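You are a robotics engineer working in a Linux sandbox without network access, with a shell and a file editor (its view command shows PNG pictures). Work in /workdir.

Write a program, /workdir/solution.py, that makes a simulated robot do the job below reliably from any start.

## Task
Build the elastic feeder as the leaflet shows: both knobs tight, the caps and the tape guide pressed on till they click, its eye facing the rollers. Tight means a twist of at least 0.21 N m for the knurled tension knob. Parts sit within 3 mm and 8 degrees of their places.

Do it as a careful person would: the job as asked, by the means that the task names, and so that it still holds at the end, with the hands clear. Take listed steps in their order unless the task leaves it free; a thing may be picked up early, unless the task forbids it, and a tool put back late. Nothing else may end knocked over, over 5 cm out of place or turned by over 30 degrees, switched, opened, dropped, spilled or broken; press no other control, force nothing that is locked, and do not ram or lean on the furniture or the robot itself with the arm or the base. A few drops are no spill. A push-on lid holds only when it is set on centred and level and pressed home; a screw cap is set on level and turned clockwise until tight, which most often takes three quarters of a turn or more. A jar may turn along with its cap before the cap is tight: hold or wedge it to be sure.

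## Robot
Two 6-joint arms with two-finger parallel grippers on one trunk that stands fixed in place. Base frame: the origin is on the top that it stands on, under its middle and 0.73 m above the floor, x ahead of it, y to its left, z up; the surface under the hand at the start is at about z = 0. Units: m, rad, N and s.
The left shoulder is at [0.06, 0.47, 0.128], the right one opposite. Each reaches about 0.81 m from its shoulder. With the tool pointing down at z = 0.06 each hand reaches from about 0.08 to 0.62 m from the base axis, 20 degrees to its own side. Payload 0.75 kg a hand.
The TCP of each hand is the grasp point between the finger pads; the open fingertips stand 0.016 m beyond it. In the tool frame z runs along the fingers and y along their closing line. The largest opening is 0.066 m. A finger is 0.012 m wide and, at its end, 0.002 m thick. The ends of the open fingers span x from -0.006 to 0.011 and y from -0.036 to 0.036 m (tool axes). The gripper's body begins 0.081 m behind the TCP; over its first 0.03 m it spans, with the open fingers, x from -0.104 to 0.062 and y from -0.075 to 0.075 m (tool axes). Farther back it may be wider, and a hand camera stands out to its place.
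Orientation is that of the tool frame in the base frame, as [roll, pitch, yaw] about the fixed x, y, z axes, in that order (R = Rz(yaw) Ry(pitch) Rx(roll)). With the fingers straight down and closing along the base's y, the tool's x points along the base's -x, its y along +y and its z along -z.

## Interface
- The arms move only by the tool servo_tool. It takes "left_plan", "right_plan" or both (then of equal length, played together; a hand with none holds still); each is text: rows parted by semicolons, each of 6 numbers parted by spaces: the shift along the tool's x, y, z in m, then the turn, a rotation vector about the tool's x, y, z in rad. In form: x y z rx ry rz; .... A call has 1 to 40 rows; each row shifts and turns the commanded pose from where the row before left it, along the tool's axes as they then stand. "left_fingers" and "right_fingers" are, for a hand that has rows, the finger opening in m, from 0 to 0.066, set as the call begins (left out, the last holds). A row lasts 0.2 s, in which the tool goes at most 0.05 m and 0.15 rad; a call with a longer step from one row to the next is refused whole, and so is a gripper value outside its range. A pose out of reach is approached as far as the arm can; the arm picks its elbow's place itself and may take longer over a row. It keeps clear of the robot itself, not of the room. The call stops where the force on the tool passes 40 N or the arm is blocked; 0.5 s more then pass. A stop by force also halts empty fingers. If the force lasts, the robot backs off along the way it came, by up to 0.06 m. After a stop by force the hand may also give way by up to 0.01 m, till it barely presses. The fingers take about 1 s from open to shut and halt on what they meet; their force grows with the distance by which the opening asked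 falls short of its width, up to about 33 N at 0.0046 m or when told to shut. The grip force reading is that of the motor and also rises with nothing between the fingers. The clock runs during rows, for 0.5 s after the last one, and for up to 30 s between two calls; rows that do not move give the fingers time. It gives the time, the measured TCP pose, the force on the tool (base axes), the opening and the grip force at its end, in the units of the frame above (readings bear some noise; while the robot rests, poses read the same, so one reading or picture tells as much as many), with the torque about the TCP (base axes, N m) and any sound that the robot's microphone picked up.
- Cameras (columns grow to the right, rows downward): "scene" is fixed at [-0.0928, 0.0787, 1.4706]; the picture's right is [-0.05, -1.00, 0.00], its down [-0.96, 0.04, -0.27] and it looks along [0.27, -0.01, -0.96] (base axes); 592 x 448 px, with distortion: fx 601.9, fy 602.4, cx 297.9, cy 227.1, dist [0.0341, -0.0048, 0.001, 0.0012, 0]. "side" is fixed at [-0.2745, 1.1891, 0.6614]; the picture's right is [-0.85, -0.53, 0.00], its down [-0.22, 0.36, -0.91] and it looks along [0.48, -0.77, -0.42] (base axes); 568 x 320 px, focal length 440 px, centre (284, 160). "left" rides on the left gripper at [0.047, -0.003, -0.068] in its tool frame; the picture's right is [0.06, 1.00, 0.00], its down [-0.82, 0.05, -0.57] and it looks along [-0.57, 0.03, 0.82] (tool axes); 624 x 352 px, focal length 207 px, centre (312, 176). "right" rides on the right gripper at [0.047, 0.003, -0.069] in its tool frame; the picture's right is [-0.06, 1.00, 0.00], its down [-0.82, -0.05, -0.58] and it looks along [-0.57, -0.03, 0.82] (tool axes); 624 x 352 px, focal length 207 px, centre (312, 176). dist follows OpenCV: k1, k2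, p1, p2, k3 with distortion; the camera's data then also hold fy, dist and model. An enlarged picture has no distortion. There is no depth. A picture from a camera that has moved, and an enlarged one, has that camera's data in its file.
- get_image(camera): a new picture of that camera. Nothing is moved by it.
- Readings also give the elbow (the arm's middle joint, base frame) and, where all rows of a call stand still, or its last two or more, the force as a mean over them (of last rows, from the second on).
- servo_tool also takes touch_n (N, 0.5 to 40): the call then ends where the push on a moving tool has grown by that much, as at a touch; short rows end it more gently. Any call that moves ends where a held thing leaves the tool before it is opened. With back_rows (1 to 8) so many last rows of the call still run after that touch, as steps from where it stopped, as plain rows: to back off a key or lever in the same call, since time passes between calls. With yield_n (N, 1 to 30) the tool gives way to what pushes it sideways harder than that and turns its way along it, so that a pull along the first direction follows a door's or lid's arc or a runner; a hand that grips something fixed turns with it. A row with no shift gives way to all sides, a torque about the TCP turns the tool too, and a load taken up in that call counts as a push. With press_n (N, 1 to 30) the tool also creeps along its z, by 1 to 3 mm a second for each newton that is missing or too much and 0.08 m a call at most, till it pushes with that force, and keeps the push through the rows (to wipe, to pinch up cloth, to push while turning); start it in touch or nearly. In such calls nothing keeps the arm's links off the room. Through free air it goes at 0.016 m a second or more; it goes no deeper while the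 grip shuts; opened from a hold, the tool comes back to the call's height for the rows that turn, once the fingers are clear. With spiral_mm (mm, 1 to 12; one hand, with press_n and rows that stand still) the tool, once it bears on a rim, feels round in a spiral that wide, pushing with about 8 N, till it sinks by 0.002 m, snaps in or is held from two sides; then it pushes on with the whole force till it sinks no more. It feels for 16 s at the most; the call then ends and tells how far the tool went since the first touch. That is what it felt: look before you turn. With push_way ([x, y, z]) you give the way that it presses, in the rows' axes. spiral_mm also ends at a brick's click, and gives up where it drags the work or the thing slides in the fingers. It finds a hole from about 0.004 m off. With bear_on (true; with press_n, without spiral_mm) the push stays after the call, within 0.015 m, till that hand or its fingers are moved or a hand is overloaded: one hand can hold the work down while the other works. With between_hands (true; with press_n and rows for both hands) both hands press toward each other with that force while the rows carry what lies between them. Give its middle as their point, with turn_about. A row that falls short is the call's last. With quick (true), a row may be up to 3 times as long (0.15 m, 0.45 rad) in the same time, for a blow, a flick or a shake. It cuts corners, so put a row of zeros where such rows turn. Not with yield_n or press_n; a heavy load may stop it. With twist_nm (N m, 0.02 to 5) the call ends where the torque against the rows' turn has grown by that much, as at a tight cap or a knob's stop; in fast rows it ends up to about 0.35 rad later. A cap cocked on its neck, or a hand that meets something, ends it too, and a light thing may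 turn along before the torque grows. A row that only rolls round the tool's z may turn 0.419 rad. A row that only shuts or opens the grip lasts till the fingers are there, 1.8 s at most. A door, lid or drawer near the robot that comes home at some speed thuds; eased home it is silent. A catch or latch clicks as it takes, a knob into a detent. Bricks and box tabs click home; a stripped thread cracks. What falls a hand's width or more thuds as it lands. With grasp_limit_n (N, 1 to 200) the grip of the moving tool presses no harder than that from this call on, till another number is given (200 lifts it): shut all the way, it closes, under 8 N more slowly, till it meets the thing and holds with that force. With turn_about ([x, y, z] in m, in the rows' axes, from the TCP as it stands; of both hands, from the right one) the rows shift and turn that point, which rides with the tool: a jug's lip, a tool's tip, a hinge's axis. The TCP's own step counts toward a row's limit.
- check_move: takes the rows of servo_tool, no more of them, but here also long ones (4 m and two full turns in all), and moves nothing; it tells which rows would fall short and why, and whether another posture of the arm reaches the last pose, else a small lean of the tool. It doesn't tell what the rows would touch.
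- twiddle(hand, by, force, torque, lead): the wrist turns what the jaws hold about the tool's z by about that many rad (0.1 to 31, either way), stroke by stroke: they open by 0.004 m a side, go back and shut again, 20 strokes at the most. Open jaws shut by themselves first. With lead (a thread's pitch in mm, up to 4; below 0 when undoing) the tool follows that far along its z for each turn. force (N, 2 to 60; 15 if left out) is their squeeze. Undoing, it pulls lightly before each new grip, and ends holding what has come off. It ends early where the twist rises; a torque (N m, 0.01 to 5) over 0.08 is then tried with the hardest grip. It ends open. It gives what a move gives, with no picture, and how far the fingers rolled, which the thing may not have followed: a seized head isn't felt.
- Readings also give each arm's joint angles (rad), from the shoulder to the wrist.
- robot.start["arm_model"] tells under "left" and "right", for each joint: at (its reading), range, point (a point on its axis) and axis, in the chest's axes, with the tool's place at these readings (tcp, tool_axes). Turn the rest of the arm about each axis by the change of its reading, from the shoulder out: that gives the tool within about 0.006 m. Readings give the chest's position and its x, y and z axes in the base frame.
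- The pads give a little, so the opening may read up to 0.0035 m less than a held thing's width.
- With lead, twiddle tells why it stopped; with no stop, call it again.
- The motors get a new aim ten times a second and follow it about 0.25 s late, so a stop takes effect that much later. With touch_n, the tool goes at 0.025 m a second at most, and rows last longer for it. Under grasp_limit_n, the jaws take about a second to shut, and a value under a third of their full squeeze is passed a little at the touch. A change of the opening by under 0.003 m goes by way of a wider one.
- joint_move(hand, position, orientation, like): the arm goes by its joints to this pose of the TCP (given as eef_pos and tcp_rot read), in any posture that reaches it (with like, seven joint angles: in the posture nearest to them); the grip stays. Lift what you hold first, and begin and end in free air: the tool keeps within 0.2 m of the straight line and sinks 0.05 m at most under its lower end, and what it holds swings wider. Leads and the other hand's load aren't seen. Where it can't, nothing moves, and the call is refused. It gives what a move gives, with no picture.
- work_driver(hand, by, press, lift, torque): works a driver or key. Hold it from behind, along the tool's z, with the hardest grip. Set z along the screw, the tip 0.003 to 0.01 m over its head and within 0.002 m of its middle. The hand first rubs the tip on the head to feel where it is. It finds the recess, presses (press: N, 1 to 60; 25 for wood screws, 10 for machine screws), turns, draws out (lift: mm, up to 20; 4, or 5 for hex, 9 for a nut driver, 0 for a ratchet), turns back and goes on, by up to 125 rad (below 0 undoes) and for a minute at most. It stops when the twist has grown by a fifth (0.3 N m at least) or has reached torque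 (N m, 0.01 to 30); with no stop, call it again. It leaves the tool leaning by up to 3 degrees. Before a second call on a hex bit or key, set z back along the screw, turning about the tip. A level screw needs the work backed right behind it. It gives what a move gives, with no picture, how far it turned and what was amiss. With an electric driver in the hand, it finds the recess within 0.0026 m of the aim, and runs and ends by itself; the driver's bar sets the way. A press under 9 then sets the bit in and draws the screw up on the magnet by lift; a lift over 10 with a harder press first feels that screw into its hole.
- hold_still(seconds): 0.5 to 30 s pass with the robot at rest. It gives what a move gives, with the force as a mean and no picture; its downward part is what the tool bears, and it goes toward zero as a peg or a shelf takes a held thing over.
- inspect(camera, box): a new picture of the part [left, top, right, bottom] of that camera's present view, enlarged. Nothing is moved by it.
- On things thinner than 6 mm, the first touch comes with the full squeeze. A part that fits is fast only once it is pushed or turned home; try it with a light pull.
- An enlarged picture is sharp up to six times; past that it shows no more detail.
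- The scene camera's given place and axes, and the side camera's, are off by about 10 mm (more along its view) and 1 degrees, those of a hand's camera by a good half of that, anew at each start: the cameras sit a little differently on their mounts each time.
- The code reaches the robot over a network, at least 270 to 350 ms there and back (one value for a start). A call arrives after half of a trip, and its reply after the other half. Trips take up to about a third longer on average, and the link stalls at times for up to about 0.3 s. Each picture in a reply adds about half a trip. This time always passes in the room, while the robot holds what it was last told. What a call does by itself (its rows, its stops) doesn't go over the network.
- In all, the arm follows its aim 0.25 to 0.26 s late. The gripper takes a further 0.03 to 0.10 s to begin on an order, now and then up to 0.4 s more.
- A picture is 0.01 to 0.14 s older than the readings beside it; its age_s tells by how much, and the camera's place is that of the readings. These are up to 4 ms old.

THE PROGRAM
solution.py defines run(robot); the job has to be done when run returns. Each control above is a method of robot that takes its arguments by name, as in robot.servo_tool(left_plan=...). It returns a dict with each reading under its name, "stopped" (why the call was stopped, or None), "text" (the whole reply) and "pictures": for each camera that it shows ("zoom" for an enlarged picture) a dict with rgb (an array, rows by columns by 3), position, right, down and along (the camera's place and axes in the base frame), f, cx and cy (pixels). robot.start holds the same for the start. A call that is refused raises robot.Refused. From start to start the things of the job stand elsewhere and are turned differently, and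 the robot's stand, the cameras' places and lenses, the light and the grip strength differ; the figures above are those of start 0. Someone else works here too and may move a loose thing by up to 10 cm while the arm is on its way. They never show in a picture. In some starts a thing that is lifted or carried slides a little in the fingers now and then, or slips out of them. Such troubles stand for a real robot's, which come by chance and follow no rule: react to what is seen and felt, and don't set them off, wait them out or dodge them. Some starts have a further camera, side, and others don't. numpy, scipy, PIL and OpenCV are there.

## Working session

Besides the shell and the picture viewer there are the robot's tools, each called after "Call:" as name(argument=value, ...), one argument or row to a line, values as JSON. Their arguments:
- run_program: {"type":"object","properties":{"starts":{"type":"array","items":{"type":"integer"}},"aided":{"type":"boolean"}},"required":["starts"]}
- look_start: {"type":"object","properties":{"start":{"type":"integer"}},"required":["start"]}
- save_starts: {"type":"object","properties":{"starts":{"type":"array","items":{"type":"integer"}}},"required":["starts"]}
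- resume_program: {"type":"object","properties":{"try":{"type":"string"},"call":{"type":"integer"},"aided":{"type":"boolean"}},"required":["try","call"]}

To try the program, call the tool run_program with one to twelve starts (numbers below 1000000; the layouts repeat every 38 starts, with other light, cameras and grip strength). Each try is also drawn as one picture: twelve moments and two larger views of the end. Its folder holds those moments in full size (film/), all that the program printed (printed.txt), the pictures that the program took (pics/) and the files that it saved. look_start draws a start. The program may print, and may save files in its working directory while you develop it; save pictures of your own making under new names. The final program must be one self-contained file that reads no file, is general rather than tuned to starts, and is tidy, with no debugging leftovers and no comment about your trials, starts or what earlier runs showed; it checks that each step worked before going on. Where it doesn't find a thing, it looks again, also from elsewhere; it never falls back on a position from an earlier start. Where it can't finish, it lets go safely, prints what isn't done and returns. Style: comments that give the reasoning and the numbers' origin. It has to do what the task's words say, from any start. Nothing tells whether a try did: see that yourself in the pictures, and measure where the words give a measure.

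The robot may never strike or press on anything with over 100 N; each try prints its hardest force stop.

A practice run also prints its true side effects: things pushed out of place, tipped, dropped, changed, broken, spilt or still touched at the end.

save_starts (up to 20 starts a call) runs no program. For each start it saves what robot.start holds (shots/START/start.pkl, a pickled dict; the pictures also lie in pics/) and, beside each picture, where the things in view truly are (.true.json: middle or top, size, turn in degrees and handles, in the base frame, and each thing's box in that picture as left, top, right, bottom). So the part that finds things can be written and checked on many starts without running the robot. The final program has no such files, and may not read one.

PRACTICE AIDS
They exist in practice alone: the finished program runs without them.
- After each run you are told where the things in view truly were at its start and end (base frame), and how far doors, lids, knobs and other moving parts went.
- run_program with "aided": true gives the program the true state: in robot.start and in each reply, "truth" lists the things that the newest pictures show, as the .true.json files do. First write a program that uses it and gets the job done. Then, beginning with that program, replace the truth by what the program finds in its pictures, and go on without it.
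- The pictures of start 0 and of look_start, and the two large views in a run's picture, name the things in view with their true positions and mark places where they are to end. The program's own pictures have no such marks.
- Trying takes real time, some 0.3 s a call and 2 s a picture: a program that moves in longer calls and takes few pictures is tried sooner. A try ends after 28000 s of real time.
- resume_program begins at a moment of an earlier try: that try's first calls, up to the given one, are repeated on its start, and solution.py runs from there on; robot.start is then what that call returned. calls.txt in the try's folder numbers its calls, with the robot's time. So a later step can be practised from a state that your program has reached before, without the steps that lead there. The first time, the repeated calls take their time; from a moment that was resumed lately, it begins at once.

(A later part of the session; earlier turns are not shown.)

View /tmp/lay0.png

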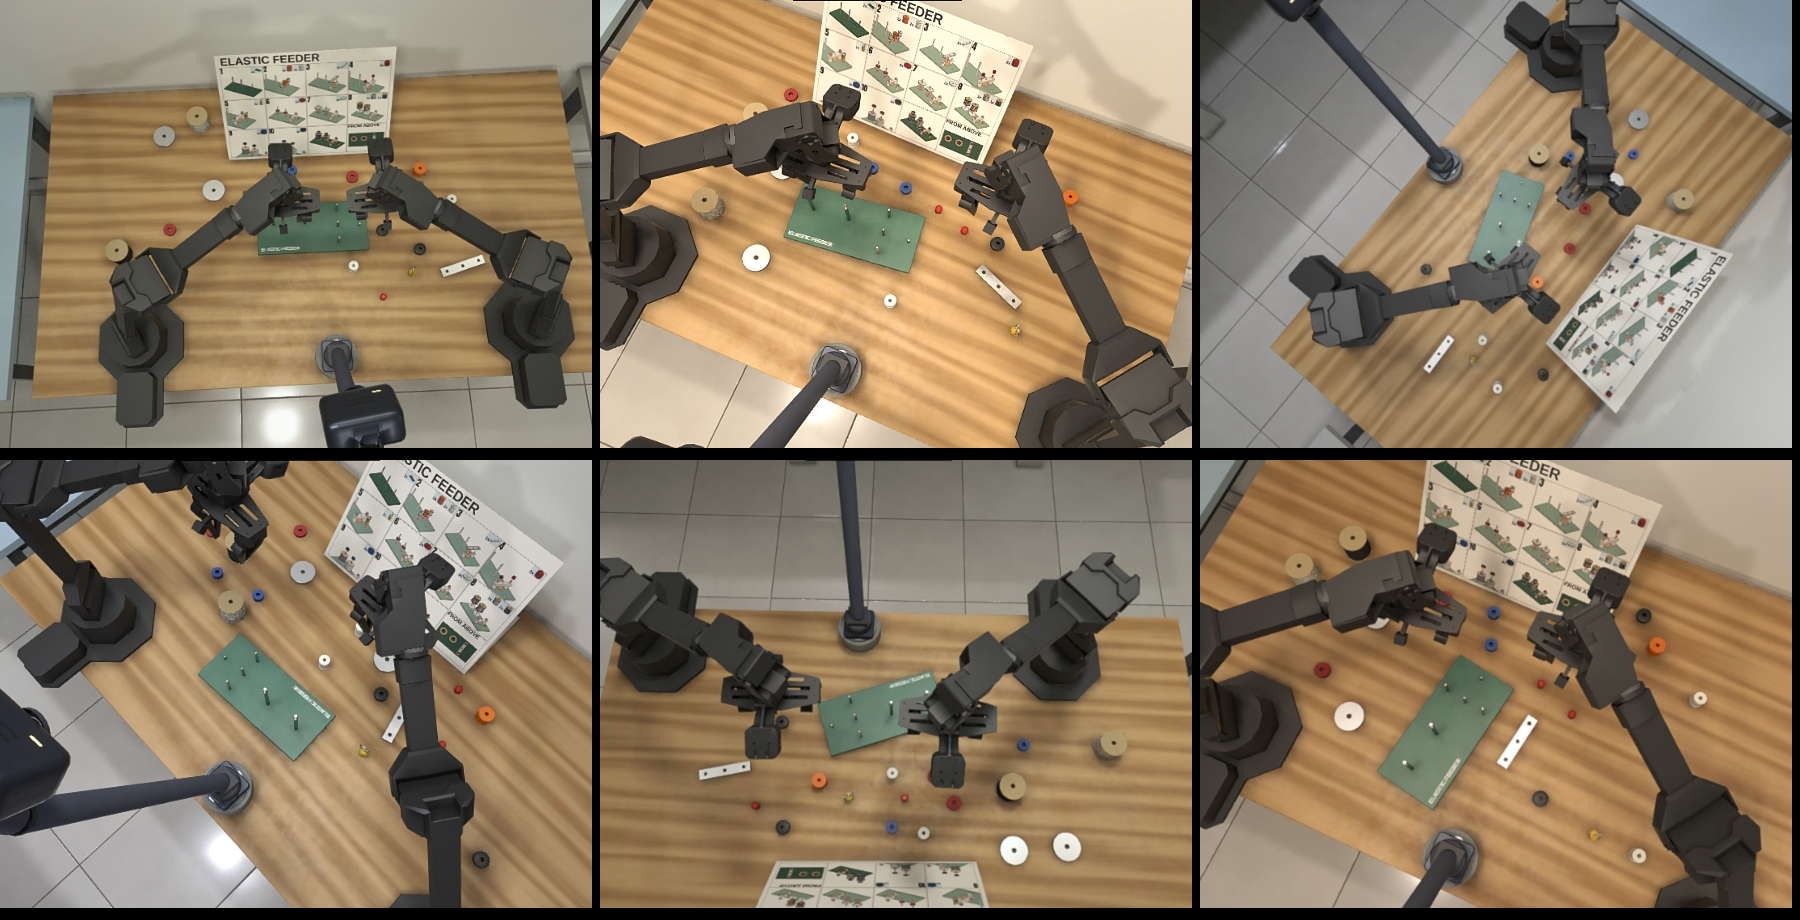

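View /tmp/lay1.png

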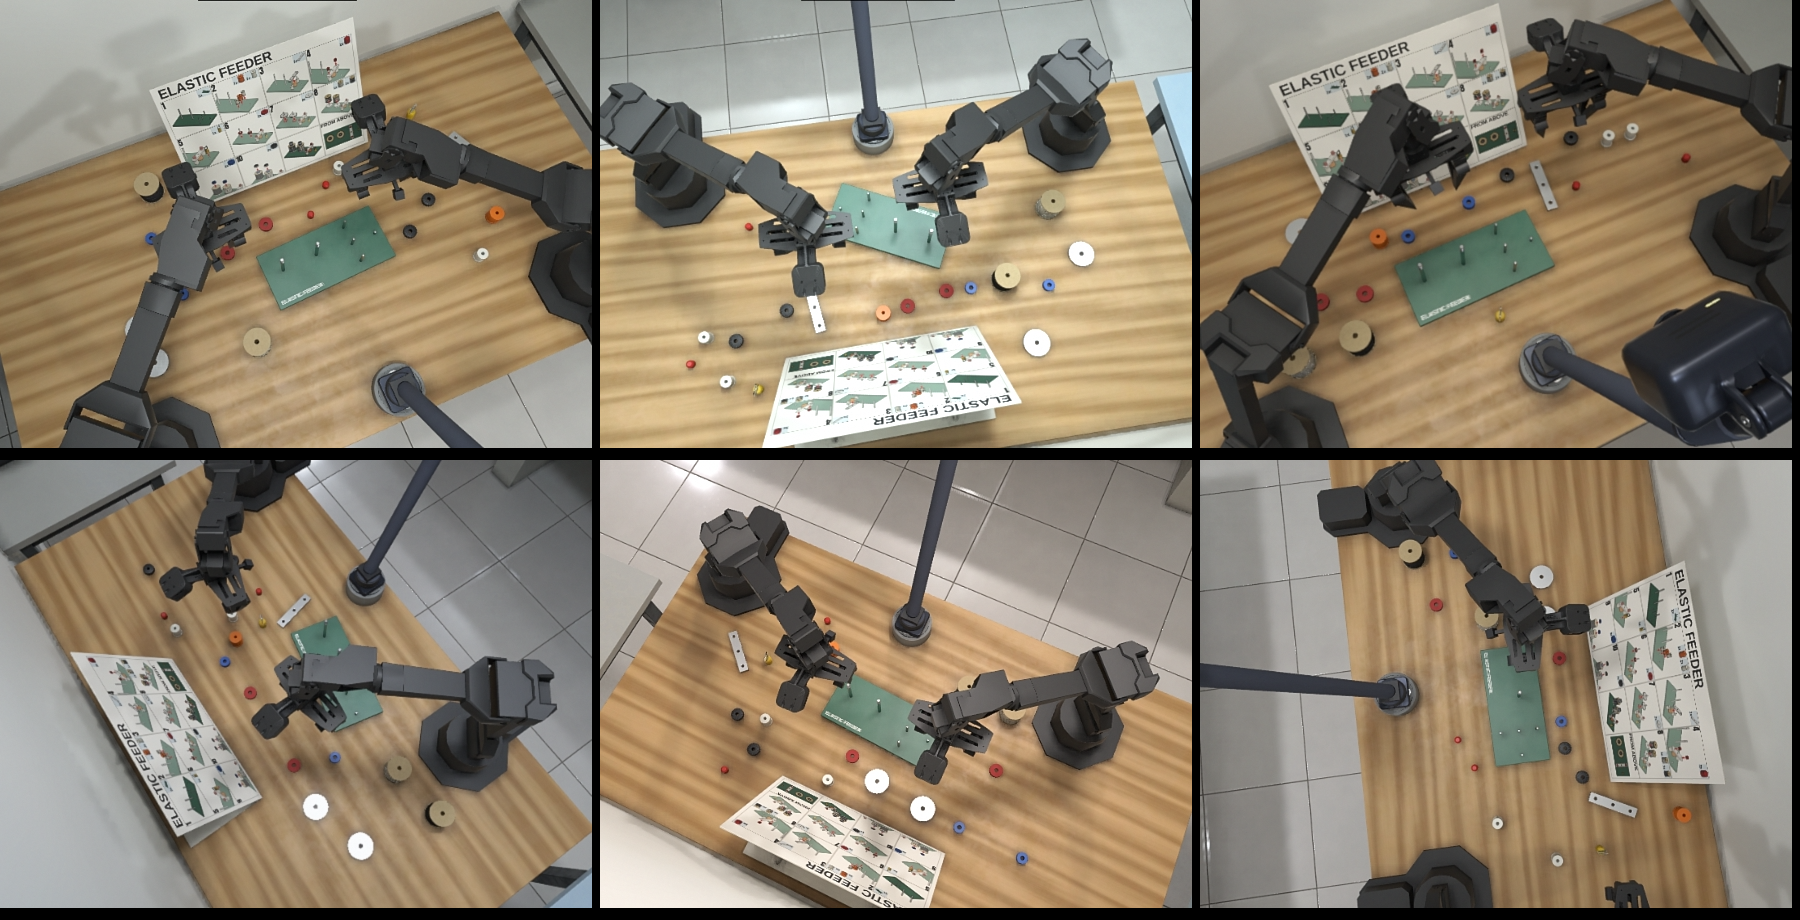

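View /tmp/lay2.png

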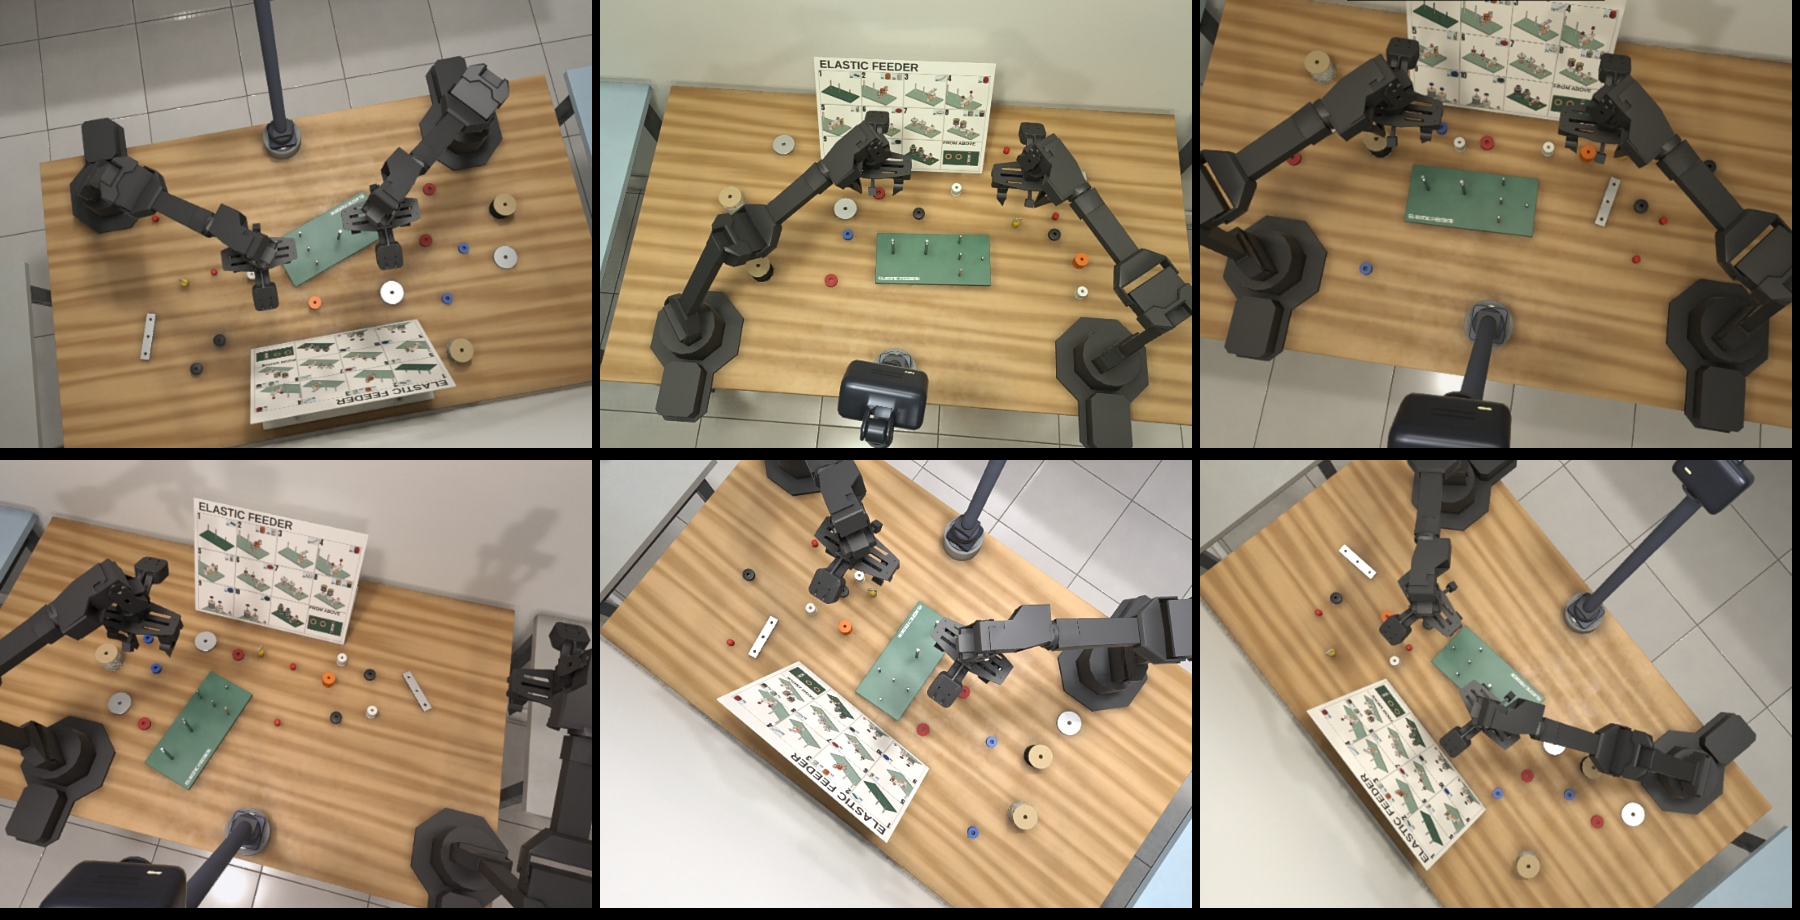

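```bash
cd /workdir; cat > t_lay2.py <<'EOF'
import json,glob,pickle,numpy as np
np.set_printoptions(precision=3,suppress=True,linewidth=200)
from collections import defaultdict
P=defaultdict(list)
for s in range(20):
    d={}
    for f in glob.glob(f'shots/{s}/pics/*.true.json'):
        for t in json.load(open(f))['things']:
            d[(t['name'],tuple(t['centre']))]=t
    st=pickle.load(open(f'shots/{s}/start.pkl','rb'))
    c=st['pictures']['scene']; l=st['pictures']['left']
    print(s,c['position'],c['along'],c['f'],c.get('dist'),l['f'],l['rgb'].shape,l.get('dist'),st['arm_model']['left']['point'][0],st['arm_model']['right']['point'][0], 'side' in st['pictures'] and st['pictures']['side']['position'])
    pts=np.array([k[1][:2] for k in d if k[0]!='feeder base'])
    D=np.linalg.norm(pts[:,None]-pts[None],axis=2)+np.eye(len(pts))
    print('    mind',D.min())
    for k in d: P[k[0]].append(k[1][:2])
for k,v in P.items():
    v=np.array(v); print(k,v.min(0),v.max(0), np.minimum(np.linalg.norm(v-[.06,.47],axis=1),np.linalg.norm(v-[.06,-.47],axis=1)).max(),np.minimum(np.linalg.norm(v-[.06,.47],axis=1),np.linalg.norm(v-[.06,-.47],axis=1)).min())
EOF
python3 t_lay2.py; python3 -c "import matplotlib; print(matplotlib.__version__)"; pip list 2>/dev/null
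```

```text
0 [-0.093  0.079  1.471] [ 0.267 -0.012 -0.964] 601.9 [ 0.034 -0.005  0.001  0.001  0.   ] 206.7 (352, 624, 3) None [0.06, 0.47, -0.048] [0.06, -0.47, -0.048] [-0.275  1.189  0.661]
    mind 0.08127115109311547
1 [ 0.011 -0.103  1.075] [ 0.263  0.112 -0.958] 515.6 [ 0.034 -0.005  0.001  0.001  0.   ] 206.7 (352, 624, 3) None [0.06, 0.47, -0.048] [0.06, -0.47, -0.048] [-0.379 -0.534  0.491]
    mind 0.07793587107359486
2 [ 0.317 -0.12   1.148] [-0.072  0.088 -0.994] 404.0 [ 0.034 -0.005  0.001  0.001  0.   ] 206.7 (352, 624, 3) None [0.06, 0.47, -0.048] [0.06, -0.47, -0.048] [ 0.013 -0.852  0.503]
    mind 0.09209777413162601
3 [-0.025 -0.226  1.091] [ 0.233  0.245 -0.941] 530.6 [ 0.034 -0.005  0.001  0.001  0.   ] 206.7 (352, 624, 3) None [0.06, 0.47, -0.048] [0.06, -0.47, -0.048] [0.088 0.907 0.55 ]
    mind 0.06181423784210238
4 [0.521 0.103 1.122] [-0.306 -0.006 -0.952] 502.8 [ 0.034 -0.005  0.001  0.001  0.   ] 206.7 (352, 624, 3) None [0.06, 0.47, -0.048] [0.06, -0.47, -0.048] [-0.255 -1.016  0.598]
    mind 0.058180752831155466
5 [ 0.061 -0.07   1.105] [ 0.227  0.1   -0.969] 572.6 [ 0.034 -0.005  0.001  0.001  0.   ] 206.7 (352, 624, 3) None [0.06, 0.47, -0.048] [0.06, -0.47, -0.048] [-0.324 -0.591  0.406]
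    mind 0.06989277502002622
6 [0.07  0.188 1.089] [ 0.272 -0.112 -0.956] 513.2 [ 0.034 -0.005  0.001  0.001  0.   ] 206.7 (352, 624, 3) None [0.06, 0.47, -0.048] [0.06, -0.47, -0.048] [0.237 0.888 0.571]
    mind 0.07963039620647384
7 [ 0.568 -0.037  1.138] [-0.296  0.037 -0.955] 506.2 [ 0.034 -0.005  0.001  0.001  0.   ] 206.7 (352, 624, 3) None [0.06, 0.47, -0.048] [0.06, -0.47, -0.048] [-0.056  0.907  0.368]
    mind 0.05503635162326806
8 [-0.134  0.165  1.099] [ 0.333 -0.162 -0.929] 601.9 [ 0.034 -0.005  0.001  0.001  0.   ] 206.7 (352, 624, 3) None [0.06, 0.47, -0.048] [0.06, -0.47, -0.048] [ 0.254 -1.27   0.393]
    mind 0.053338541412378336
9 [0.492 0.413 1.126] [-0.176 -0.259 -0.95 ] 474.4 [ 0.034 -0.005  0.001  0.001  0.   ] 206.7 (352, 624, 3) None [0.06, 0.47, -0.048] [0.06, -0.47, -0.048] [-0.473 -0.599  0.426]
    mind 0.05921148537234985
10 [0.561 0.225 1.44 ] [-0.265 -0.126 -0.956] 601.9 [ 0.034 -0.005  0.001  0.001  0.   ] 206.7 (352, 624, 3) None [0.06, 0.47, -0.048] [0.06, -0.47, -0.048] [-0.389 -0.58   0.494]
    mind 0.0730068489937759
11 [ 0.242 -0.155  1.157] [ 0.014  0.105 -0.994] 481.9 [ 0.034 -0.005  0.001  0.001  0.   ] 206.7 (352, 624, 3) None [0.06, 0.47, -0.048] [0.06, -0.47, -0.048] [-0.111 -0.857  0.549]
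    mind 0.06400781202322103
12 [ 0.56  -0.027  1.524] [-0.19   0.033 -0.981] 601.9 [ 0.034 -0.005  0.001  0.001  0.   ] 206.7 (352, 624, 3) None [0.06, 0.47, -0.048] [0.06, -0.47, -0.048] [-0.751  1.798  1.091]
    mind 0.08786353054595522
13 [-0.194 -0.041  1.435] [ 0.362  0.027 -0.932] 601.9 [ 0.034 -0.005  0.001  0.001  0.   ] 206.7 (352, 624, 3) None [0.06, 0.47, -0.048] [0.06, -0.47, -0.048] [ 0.279 -0.959  0.389]
    mind 0.071386273190299
14 [-0.036 -0.034  1.179] [ 0.209  0.034 -0.977] 554.6 [ 0.034 -0.005  0.001  0.001  0.   ] 206.7 (352, 624, 3) None [0.06, 0.47, -0.048] [0.06, -0.47, -0.048] [-0.457 -0.688  0.487]
    mind 0.05636488268416784
15 [-0.057 -0.125  1.114] [ 0.354  0.085 -0.931] 459.1 [ 0.034 -0.005  0.001  0.001  0.   ] 206.7 (352, 624, 3) None [0.06, 0.47, -0.048] [0.06, -0.47, -0.048] [-0.053  0.877  0.538]
    mind 0.06767569726275452
16 [0.495 0.168 1.134] [-0.082 -0.061 -0.995] 454.5 [ 0.034 -0.005  0.001  0.001  0.   ] 206.7 (352, 624, 3) None [0.06, 0.47, -0.048] [0.06, -0.47, -0.048] [-0.432 -0.913  0.56 ]
    mind 0.055542776307995236
17 [0.369 0.093 1.552] [-0.044 -0.054 -0.998] 601.9 [ 0.034 -0.005  0.001  0.001  0.   ] 206.7 (352, 624, 3) None [0.06, 0.47, -0.048] [0.06, -0.47, -0.048] [-0.35  -0.706  0.492]
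    mind 0.049648766349225625
18 [0.562 0.052 1.093] [-0.27  -0.059 -0.961] 398.7 [ 0.034 -0.005  0.001  0.001  0.   ] 206.7 (352, 624, 3) None [0.06, 0.47, -0.048] [0.06, -0.47, -0.048] [-0.004  0.845  0.513]
    mind 0.07566372975210779
19 [ 0.452 -0.039  1.468] [-0.141  0.056 -0.989] 601.9 [ 0.034 -0.005  0.001  0.001  0.   ] 206.7 (352, 624, 3) None [0.06, 0.47, -0.048] [0.06, -0.47, -0.048] [-0.538 -1.336  0.761]
    mind 0.06530696746902276
feeder base [ 0.188 -0.073] [0.42  0.186] 0.5896515920439798 0.3207132675771303
brake pad [ 0.117 -0.072] [0.529 0.485] 0.6083066660821661 0.1793599732381782
spool plate [ 0.143 -0.032] [0.599 0.513] 0.5740078396677174 0.1614465855941215
black elastic spool [0.076 0.188] [0.604 0.557] 0.5619759781342971 0.13693794214898947
spool collar [ 0.079 -0.115] [0.617 0.461] 0.5798016902355494 0.18222239159883724
white elastic spool [0.102 0.017] [0.639 0.566] 0.6112748972434578 0.1503595690337
small roller [ 0.138 -0.428] [0.557 0.171] 0.5915310642730439 0.16445364088398895
large roller [ 0.14 -0.43] [0.619 0.186] 0.5983393685860893 0.2193171219946131
roller bridge [ 0.189 -0.474] [ 0.529 -0.026] 0.4906179776567508 0.1695317079486902
knurled tension knob [ 0.144 -0.432] [ 0.583 -0.031] 0.6079712164239356 0.19690099034794112
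pin cap [ 0.129 -0.454] [0.596 0.115] 0.5790138167608784 0.1419929575718458Traceback (most recent call last):
  File "<string>", line 1, in <module>
    import matplotlib; print(matplotlib.__version__)
    ^^^^^^^^^^^^^^^^^
ModuleNotFoundError: No module named 'matplotlib'
```

```bash
cd /workdir; cat > solution.py <<'EOF'
import numpy as np, json, pickle, time
from scipy.spatial.transform import Rotation as Rot
np.set_printoptions(precision=4,suppress=True,linewidth=200)
def pose(r,h): return np.array(r[h+'_eef_pos']),Rot.from_euler('xyz',r[h+'_tcp_rot']).as_matrix()
def rows(a): return '; '.join(' '.join('%.6f'%v for v in r) for r in a)
def run(robot):
    r=robot.start
    def show(r,h='left'):
        print(r['time'],r[h+'_eef_pos'],r[h+'_tcp_rot'],r[h+'_force'],r[h+'_joint angles'],r['stopped'],list(r.get('pictures',{})),round(time.time()-t0,2))
    t0=time.time()
    show(r)
    r=robot.servo_tool(left_plan=rows([[0]*6]*2)); show(r); print(r['text']); print(list(r))
    for k in range(3):
        r=robot.servo_tool(left_plan=rows([[0]*6]*2)); show(r)
    print('steps x')
    for k in range(8):
        r=robot.servo_tool(left_plan=rows([[0.001,0,0,0,0,0]])); show(r)
    for k in range(8):
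        r=robot.servo_tool(left_plan=rows([[-0.001,0,0,0,0,0]])); show(r)
    print('down')
    for k in range(3):
        r=robot.servo_tool(left_plan=rows([[0,0,0.02,0,0,0]])); show(r)
    r=robot.hold_still(seconds=1); show(r); print(r['text'])
    r=robot.check_move(left_plan=rows([[-.5,0,0,0,0,0]])); print(r['text'],list(r))
    r=robot.joint_move(hand='left',position=[0.35,0.45,0.25],orientation=[np.pi,0,np.pi]); show(r); print(r['text'])
    r=robot.joint_move(hand='right',position=[0.35,-0.45,0.25],orientation=[np.pi,0,np.pi]); show(r,'right')
    r=robot.get_image(camera='scene'); print(r['text'],list(r))
    for b in ([215,125,265,162],[255,122,310,162],[300,122,355,160],[345,120,400,158],[345,90,400,128],[215,95,270,132]):
        r=robot.inspect(camera="scene", box=b); print(round(time.time()-t0,2))
    robot.inspect(camera="scene", box=[250,180,380,275])
    robot.inspect(camera="scene", box=[370,235,490,310])
EOF
```

```text
(no output)
```

Call:
run_program(
  starts=[0],
  aided=true,
)

```text
start 0: the program ran to its end; ended at 35 s after 36 calls; force stops 0; side effects: none; picture: runs/003_start0/film.png
truly, at the start (base frame, m): feeder base middle [0.325, 0.04, 0.052], turned -90.0 degrees; brake pad middle [0.458, -0.072, 0.004], turned 61.0 degrees; spool plate middle [0.439, 0.291, 0.005], turned 11.0 degrees; black elastic spool middle [0.28, 0.525, 0.026], turned -174.0 degrees; spool collar middle [0.484, 0.085, 0.006], turned -25.0 degrees; brake pad middle [0.339, 0.405, 0.004], turned 49.0 degrees; spool plate middle [0.599, 0.422, 0.005], turned -106.0 degrees; white elastic spool middle [0.631, 0.327, 0.026], turned -9.0 degrees; spool collar middle [0.329, 0.237, 0.006], turned -53.0 degrees; small roller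 middle [0.217, -0.057, 0.015], turned -146.0 degrees; large roller middle [0.464, -0.245, 0.015], turned -86.0 degrees; small roller middle [0.377, -0.317, 0.015], turned -4.0 degrees; roller bridge middle [0.208, -0.329, 0.005], turned 16.0 degrees; knurled tension knob middle [0.255, -0.227, 0.008], turned -74.0 degrees; knurled tension knob middle [0.309, -0.137, 0.008], turned -93.0 degrees; pin cap middle [0.418, -0.178, 0.009], turned 156.0 degrees
truly, at the end (base frame, m): feeder base middle [0.325, 0.04, 0.052], turned -90.0 degrees; brake pad middle [0.458, -0.072, 0.004], turned 61.0 degrees; spool plate middle [0.439, 0.291, 0.005], turned 11.0 degrees; black elastic spool middle [0.28, 0.525, 0.026], turned -174.0 degrees; spool collar middle [0.484, 0.085, 0.006], turned -25.0 degrees; brake pad middle [0.339, 0.405, 0.004], turned 49.0 degrees; spool plate middle [0.599, 0.422, 0.005], turned -106.0 degrees; white elastic spool middle [0.631, 0.327, 0.026], turned -9.0 degrees; spool collar middle [0.329, 0.237, 0.006], turned -53.0 degrees; small roller middle [0.217, -0.057, 0.015], turned -146.0 degrees; large roller middle [0.464, -0.245, 0.015], turned -86.0 degrees; small roller middle [0.377, -0.317, 0.015], turned -4.0 degrees; roller bridge middle [0.208, -0.329, 0.005], turned 16.0 degrees; knurled tension knob middle [0.255, -0.227, 0.008], turned -74.0 degrees; knurled tension knob middle [0.309, -0.137, 0.008], turned -93.0 degrees; pin cap middle [0.418, -0.178, 0.009], turned 156.0 degrees
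1.051, 0.271, 0.0, 1.096, 0.003, 1.805, 1.049] None [] 12.3
23.4 [0.2712, 0.1009, 0.2395] [3.112, -0.019, 3.142] [2.9, -4.8, 1.7] [1.051, 0.26, 0.0, 1.189, 0.003, 1.73, 1.049] None [] 12.83
24.4 [0.2709, 0.1014, 0.2196] [3.112, -0.019, 3.142] [1.2, -4.3, 1.6] [1.051, 0.251, 0.0, 1.267, 0.003, 1.658, 1.049] None [] 13.78
26.3 [0.2711, 0.1015, 0.2188] [3.114, -0.019, 3.142] [1.8, -3.9, 1.2] [1.049, 0.25, 0.0, 1.274, 0.003, 1.655, 1.049] None [] 14.36
time: 26.3
left_eef_pos: [0.2711, 0.1015, 0.2188]
left_tcp_rot: [3.114, -0.019, 3.142]
left_force: [1.8, -3.9, 1.2]
left_mean force: [2.33, -4.12, 1.54]
left_torque: [0.09, 0.02, -0.01]
left_grip_width: 0.0661
left_finger_force: 0.0
left_joint angles: [1.049, 0.25, 0.0, 1.274, 0.003, 1.655, 1.049]
left_elbow: [0.125, 0.3564, 0.4059]
right_eef_pos: [0.2711, -0.1023, 0.2866]
right_tcp_rot: [-3.131, -0.01, -3.138]
right_force: [-0.4, -0.4, 0.5]
right_mean force: [-0.09, 0.04, 0.2]
right_torque: [-0.01, -0.05, -0.01]
right_grip_width: 0.066
right_finger_force: 0.0
right_joint angles: [1.047, 0.276, 0.0, 1.004, 0.005, 1.876, 1.045]
right_elbow: [0.1323, -0.3486, 0.4]
chest position: [0.0, -0.0001, 0.128]
chest axes: [[1.0, 0.0, 0.0], [0.0, 1.0, 0.0], [0.0, 0.0, 1.0]]
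left hand would fall short: row 1 (row 1: the arm is stretched; short by 0.335 m and 0.0 rad; no clear posture reaches the last pose from here) ['stopped', 'text', 'left hand would fall short', 'truth', 'pictures']
28.7 [0.353, 0.4482, 0.2421] [-3.14, -0.028, -3.14] [3.6, 0.4, 0.7] [0.072, -0.197, 0.0, 1.742, 0.003, 1.627, 0.073] None [] 15.66
time: 28.7
left_eef_pos: [0.353, 0.4482, 0.2421]
left_tcp_rot: [-3.14, -0.028, -3.14]
left_force: [3.6, 0.4, 0.7]
left_torque: [-0.01, 0.07, 0.0]
left_grip_width: 0.0661
left_finger_force: 0.0
left_joint angles: [0.072, -0.197, 0.0, 1.742, 0.003, 1.627, 0.073]
left_elbow: [0.0598, 0.4668, 0.4343]
right_eef_pos: [0.2711, -0.1023, 0.2866]
right_tcp_rot: [-3.131, -0.01, -3.138]
right_force: [0.5, -0.5, -0.5]
right_torque: [0.01, -0.02, 0.02]
right_grip_width: 0.066
right_finger_force: 0.1
right_joint angles: [1.047, 0.276, 0.0, 1.004, 0.005, 1.876, 1.045]
right_elbow: [0.1323, -0.3486, 0.4]
chest position: [0.0, -0.0001, 0.128]
chest axes: [[1.0, 0.0001, 0.0], [-0.0001, 1.0, 0.0], [0.0, 0.0, 1.0]]
30.8 [0.3529, -0.4479, 0.2426] [3.14, -0.026, -3.14] [2.9, 0.5, 1.2] [0.073, -0.197, 0.0, 1.742, 0.003, 1.627, 0.072] None [] 16.94
taken ['stopped', 'text', 'taken', 'truth', 'pictures']
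18.58
19.56
20.25
21.02
21.85
22.66
```

```bash
cd /workdir; cat runs/002_start0/printed.txt; ls runs/002_start0/pics; cat runs/002_start0/calls.txt | cut -c1-200
```

```text
cat: runs/002_start0/printed.txt: No such file or directory
ls: cannot access 'runs/002_start0/pics': No such file or directory
cat: runs/002_start0/calls.txt: No such file or directory
```

```bash
cd /workdir; head -c 7000 runs/003_start0/printed.txt; ls runs/003_start0/pics; cat runs/003_start0/calls.txt | cut -c1-200|head -5; python3 -c "
from PIL import Image;import glob
f=sorted(glob.glob('runs/003_start0/pics/*zoom.png'))
W=Image.new('RGB',(1800,1400))
for j,i in enumerate(f): W.paste(Image.open(i),((j%3)*600,(j//3)*460))
W.save('/tmp/a.png')"
```

```text
0.0 [0.271, 0.1036, 0.2882] [3.133, -0.005, -3.141] [0.6, -0.2, 0.0] [1.047, 0.271, 0.0, 1.005, 0.002, 1.874, 1.047] None ['scene', 'right', 'left', 'side'] 0.0
1.2 [0.2709, 0.1033, 0.2883] [3.133, -0.005, 3.14] [0.0, 1.8, -1.6] [1.047, 0.271, 0.0, 1.005, 0.002, 1.874, 1.045] None [] 0.78
time: 1.2
left_eef_pos: [0.2709, 0.1033, 0.2883]
left_tcp_rot: [3.133, -0.005, 3.14]
left_force: [0.0, 1.8, -1.6]
left_mean force: [-0.84, 1.54, -1.27]
left_torque: [-0.04, -0.04, -0.03]
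left_grip_width: 0.0661
left_finger_force: 0.0
left_joint angles: [1.047, 0.271, 0.0, 1.005, 0.002, 1.874, 1.045]
left_elbow: [0.1282, 0.3503, 0.4009]
right_eef_pos: [0.2713, -0.1021, 0.287]
right_tcp_rot: [-3.133, -0.009, -3.138]
right_force: [-0.8, 0.4, 0.0]
right_mean force: [0.52, 0.65, 0.69]
right_torque: [0.0, -0.01, 0.01]
right_grip_width: 0.066
right_finger_force: 0.0
right_joint angles: [1.047, 0.278, 0.0, 1.002, 0.003, 1.876, 1.045]
right_elbow: [0.1323, -0.3486, 0.4]
left joints allow a turn about the tool's z of: [4.014, -1.92]
chest position: [0.0, -0.0001, 0.128]
chest axes: [[1.0, 0.0, 0.0], [0.0, 1.0, 0.0], [0.0, 0.0, 1.0]]
['stopped', 'text', 'time', 'left_eef_pos', 'left_tcp_rot', 'left_force', 'left_mean force', 'left_torque', 'left_grip_width', 'left_finger_force', 'left_joint angles', 'left_elbow', 'right_eef_pos', 'right_tcp_rot', 'right_force', 'right_mean force', 'right_torque', 'right_grip_width', 'right_finger_force', 'right_joint angles', 'right_elbow', "left joints allow a turn about the tool's z of", 'chest position', 'chest axes', 'truth', 'pictures']
2.4 [0.2709, 0.1033, 0.2884] [3.135, -0.005, 3.14] [0.0, 1.1, -1.0] [1.047, 0.271, 0.0, 1.005, 0.002, 1.874, 1.045] None [] 1.45
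3.6 [0.2709, 0.1033, 0.2885] [3.135, -0.005, 3.14] [-0.7, 1.5, -1.0] [1.047, 0.271, 0.0, 1.005, 0.002, 1.874, 1.045] None [] 1.89
4.9 [0.2709, 0.1032, 0.2885] [3.135, -0.005, 3.14] [-0.2, 1.7, 0.2] [1.047, 0.271, 0.0, 1.005, 0.002, 1.876, 1.047] None [] 2.5
steps x
5.9 [0.2709, 0.1032, 0.2886] [3.135, -0.005, 3.14] [1.0, -1.0, 1.1] [1.047, 0.272, 0.0, 1.004, 0.002, 1.876, 1.047] None [] 2.94
6.9 [0.2707, 0.1032, 0.2883] [3.133, -0.007, 3.14] [2.1, -1.2, 1.6] [1.049, 0.272, 0.0, 1.005, 0.002, 1.876, 1.047] None [] 3.83
8.0 [0.2705, 0.1032, 0.2881] [3.133, -0.007, 3.14] [1.4, -2.4, 2.3] [1.049, 0.272, 0.0, 1.005, 0.002, 1.876, 1.047] None [] 4.18
9.0 [0.269, 0.1029, 0.2876] [3.131, -0.009, 3.14] [1.6, -3.6, 3.1] [1.052, 0.272, 0.0, 1.009, 0.002, 1.876, 1.051] None [] 4.78
10.0 [0.2685, 0.1028, 0.2872] [3.129, -0.009, 3.14] [1.3, -2.1, 2.4] [1.054, 0.271, 0.0, 1.009, 0.002, 1.876, 1.052] None [] 5.2
11.0 [0.2672, 0.1026, 0.2852] [3.126, -0.01, 3.14] [1.5, -3.6, 1.7] [1.056, 0.271, 0.0, 1.016, 0.002, 1.874, 1.054] None [] 5.65
12.1 [0.2662, 0.1022, 0.2848] [3.124, -0.012, 3.14] [1.6, -3.3, 2.7] [1.059, 0.271, 0.0, 1.019, 0.002, 1.874, 1.058] None [] 6.12
13.1 [0.2654, 0.1023, 0.2831] [3.121, -0.014, 3.14] [2.6, -3.7, 3.0] [1.061, 0.271, 0.0, 1.025, 0.002, 1.873, 1.059] None [] 7.0
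14.1 [0.2653, 0.1023, 0.2828] [3.118, -0.014, 3.14] [1.5, -2.2, 2.3] [1.061, 0.271, 0.0, 1.026, 0.002, 1.873, 1.059] None [] 7.51
15.1 [0.2653, 0.1024, 0.2828] [3.121, -0.014, 3.14] [0.9, -1.3, 1.2] [1.061, 0.271, 0.0, 1.026, 0.002, 1.871, 1.059] None [] 8.04
16.2 [0.2657, 0.1027, 0.2829] [3.121, -0.014, -3.141] [0.6, -1.7, 0.0] [1.059, 0.269, 0.0, 1.026, 0.002, 1.871, 1.059] None [] 8.43
17.2 [0.2658, 0.1027, 0.2831] [3.121, -0.014, -3.141] [-1.8, 1.5, -2.1] [1.059, 0.269, 0.0, 1.026, 0.002, 1.871, 1.058] None [] 8.98
18.2 [0.2669, 0.1027, 0.2845] [3.124, -0.012, -3.142] [-1.1, 1.7, -2.6] [1.058, 0.269, 0.0, 1.023, 0.003, 1.871, 1.056] None [] 9.56
19.3 [0.2678, 0.1029, 0.2857] [3.129, -0.009, 3.14] [-1.1, 1.7, -2.7] [1.054, 0.269, 0.0, 1.018, 0.003, 1.871, 1.054] None [] 10.53
20.3 [0.2687, 0.1034, 0.2862] [3.129, -0.009, -3.142] [-1.0, 2.7, -3.0] [1.052, 0.269, 0.0, 1.016, 0.003, 1.871, 1.052] None [] 10.95
21.3 [0.2694, 0.1036, 0.2863] [3.131, -0.009, -3.142] [-1.5, 1.9, -3.1] [1.051, 0.269, 0.0, 1.016, 0.003, 1.871, 1.051] None [] 11.34
down
22.3 [0.271, 0.1006, 0.2631] [3.119, -0.016, -3.142] [2.0, -4.4, 2.5] [1.051, 0.271, 0.0, 1.096, 0.003, 1.805, 1.049] None [] 12.3
23.4 [0.2712, 0.1009, 0.2395] [3.112, -0.019, 3.142] [2.9, -4.8, 1.7] [1.051, 0.26, 0.0, 1.189, 0.003, 1.73, 1.049] None [] 12.83
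24.4 [0.2709, 0.1014, 0.2196] [3.112, -0.019, 3.142] [1.2, -4.3, 1.6] [1.051, 0.251, 0.0, 1.267, 0.003, 1.658, 1.049] None [] 13.78
26.3 [0.2711, 0.1015, 0.2188] [3.114, -0.019, 3.142] [1.8, -3.9, 1.2] [1.049, 0.25, 0.0, 1.274, 0.003, 1.655, 1.049] None [] 14.36
time: 26.3
left_eef_pos: [0.2711, 0.1015, 0.2188]
left_tcp_rot: [3.114, -0.019, 3.142]
left_force: [1.8, -3.9, 1.2]
left_mean force: [2.33, -4.12, 1.54]
left_torque: [0.09, 0.02, -0.01]
left_grip_width: 0.0661
left_finger_force: 0.0
left_joint angles: [1.049, 0.25, 0.0, 1.274, 0.003, 1.655, 1.049]
left_elbow: [0.125, 0.3564, 0.4059]
right_eef_pos: [0.2711, -0.1023, 0.2866]
right_tcp_rot: [-3.131, -0.01, -3.138]
right_force: [-0.4, -0.4, 0.5]
right_mean force: [-0.09, 0.04, 0.2]
right_torque: [-0.01, -0.05, -0.01]
right_grip_width: 0.066
right_finger_force: 0.0
right_joint angles: [1.047, 0.276, 0.0, 1.004, 0.005, 1.876, 1.045]
right_elbow: [0.1323, -0.3486, 0.4]
chest position: [0.0, -0.0001, 0.128]
chest axes: [[1.0, 0.0, 0.0], [0.0, 1.0, 0.0], [0.0, 0.0, 1.0]]
left hand would fall short: row 1 (row 1: the arm is stretched; short by 0.335 m and 0.0 rad; no clear posture reaches the last pose from here) ['stopped', 'text', 'left hand would fall short', 'truth', 'pictures']
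28.7 [0.353, 0.4482, 0.2421] [-3.14, -0.028, -3.14] [3.6, 0.4, 0.7] [0.072, -0.197, 0.0, 1.742, 0.003, 1.627, 0.073] None [] 15.66
time: 28.7
left_eef_pos: [0.353, 0.4482, 0.2421]
left_tcp_rot: [-3.14, -0.028, -3.14]
left_force: [3.6, 0.4, 0.7]
left_torque: [-0.01, 0.07, 0.0]
left_grip_width: 0.0661
left_finger_force: 0.0
left_joint angles: [0.072, -0.197, 0.0, 1.742, 0.003, 1.627, 0.073]
left_elbow: [0.0598, 0.4668, 0.4343]
right_eef_pos: [0.2711, -0.1023, 0.2866]
right_tcp_rot: [-3.131, -0.01, -3.138]
right_force: [0.5, -0.5, -0.5]
right_torque: [0.01, -0.02, 0.02]
right_grip_width: 0.066
right_finger_force: 0.1
right_joint angles: [1.047, 0.276, 0.0, 1.004, 0.005, 1.876, 1.045]
right_elbow: [0.1323, -0.3486, 0.4]
chest position: [0.0, -0.0001, 0.128]
chest axes: [[1.0, 0.0001, 0.0], [-0.0001, 1.0, 0.0], [0.0, 0.0, 1.0]]
30.8 [0.3529, -0.4479, 0.2426] [3.14, -0.026, -3.14] [2.9, 0.5, 1.2] [0.073, -0.197, 0.0, 1.742, 0.003, 1.627, 0.072] None [] 16.94
taken ['stopped', 'text', 'taken', 'truth', 'pictures']
18.58
19.56
20.25
21.02
21.85
22.66
000_left.json
000_left.png
000_right.json
000_right.png
000_scene.json
000_scene.png
000_side.json
000_side.png
033_scene.json
033_scene.png
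034_zoom.json
034_zoom.png
035_zoom.json
035_zoom.png
036_zoom.json
036_zoom.png
037_zoom.json
037_zoom.png
038_zoom.json
038_zoom.png
039_zoom.json
039_zoom.png
040_zoom.json
040_zoom.png
041_zoom.json
041_zoom.png
1 1.2 s servo_tool
2 2.4 s servo_tool
3 3.6 s servo_tool
4 4.9 s servo_tool
5 5.9 s servo_tool
```

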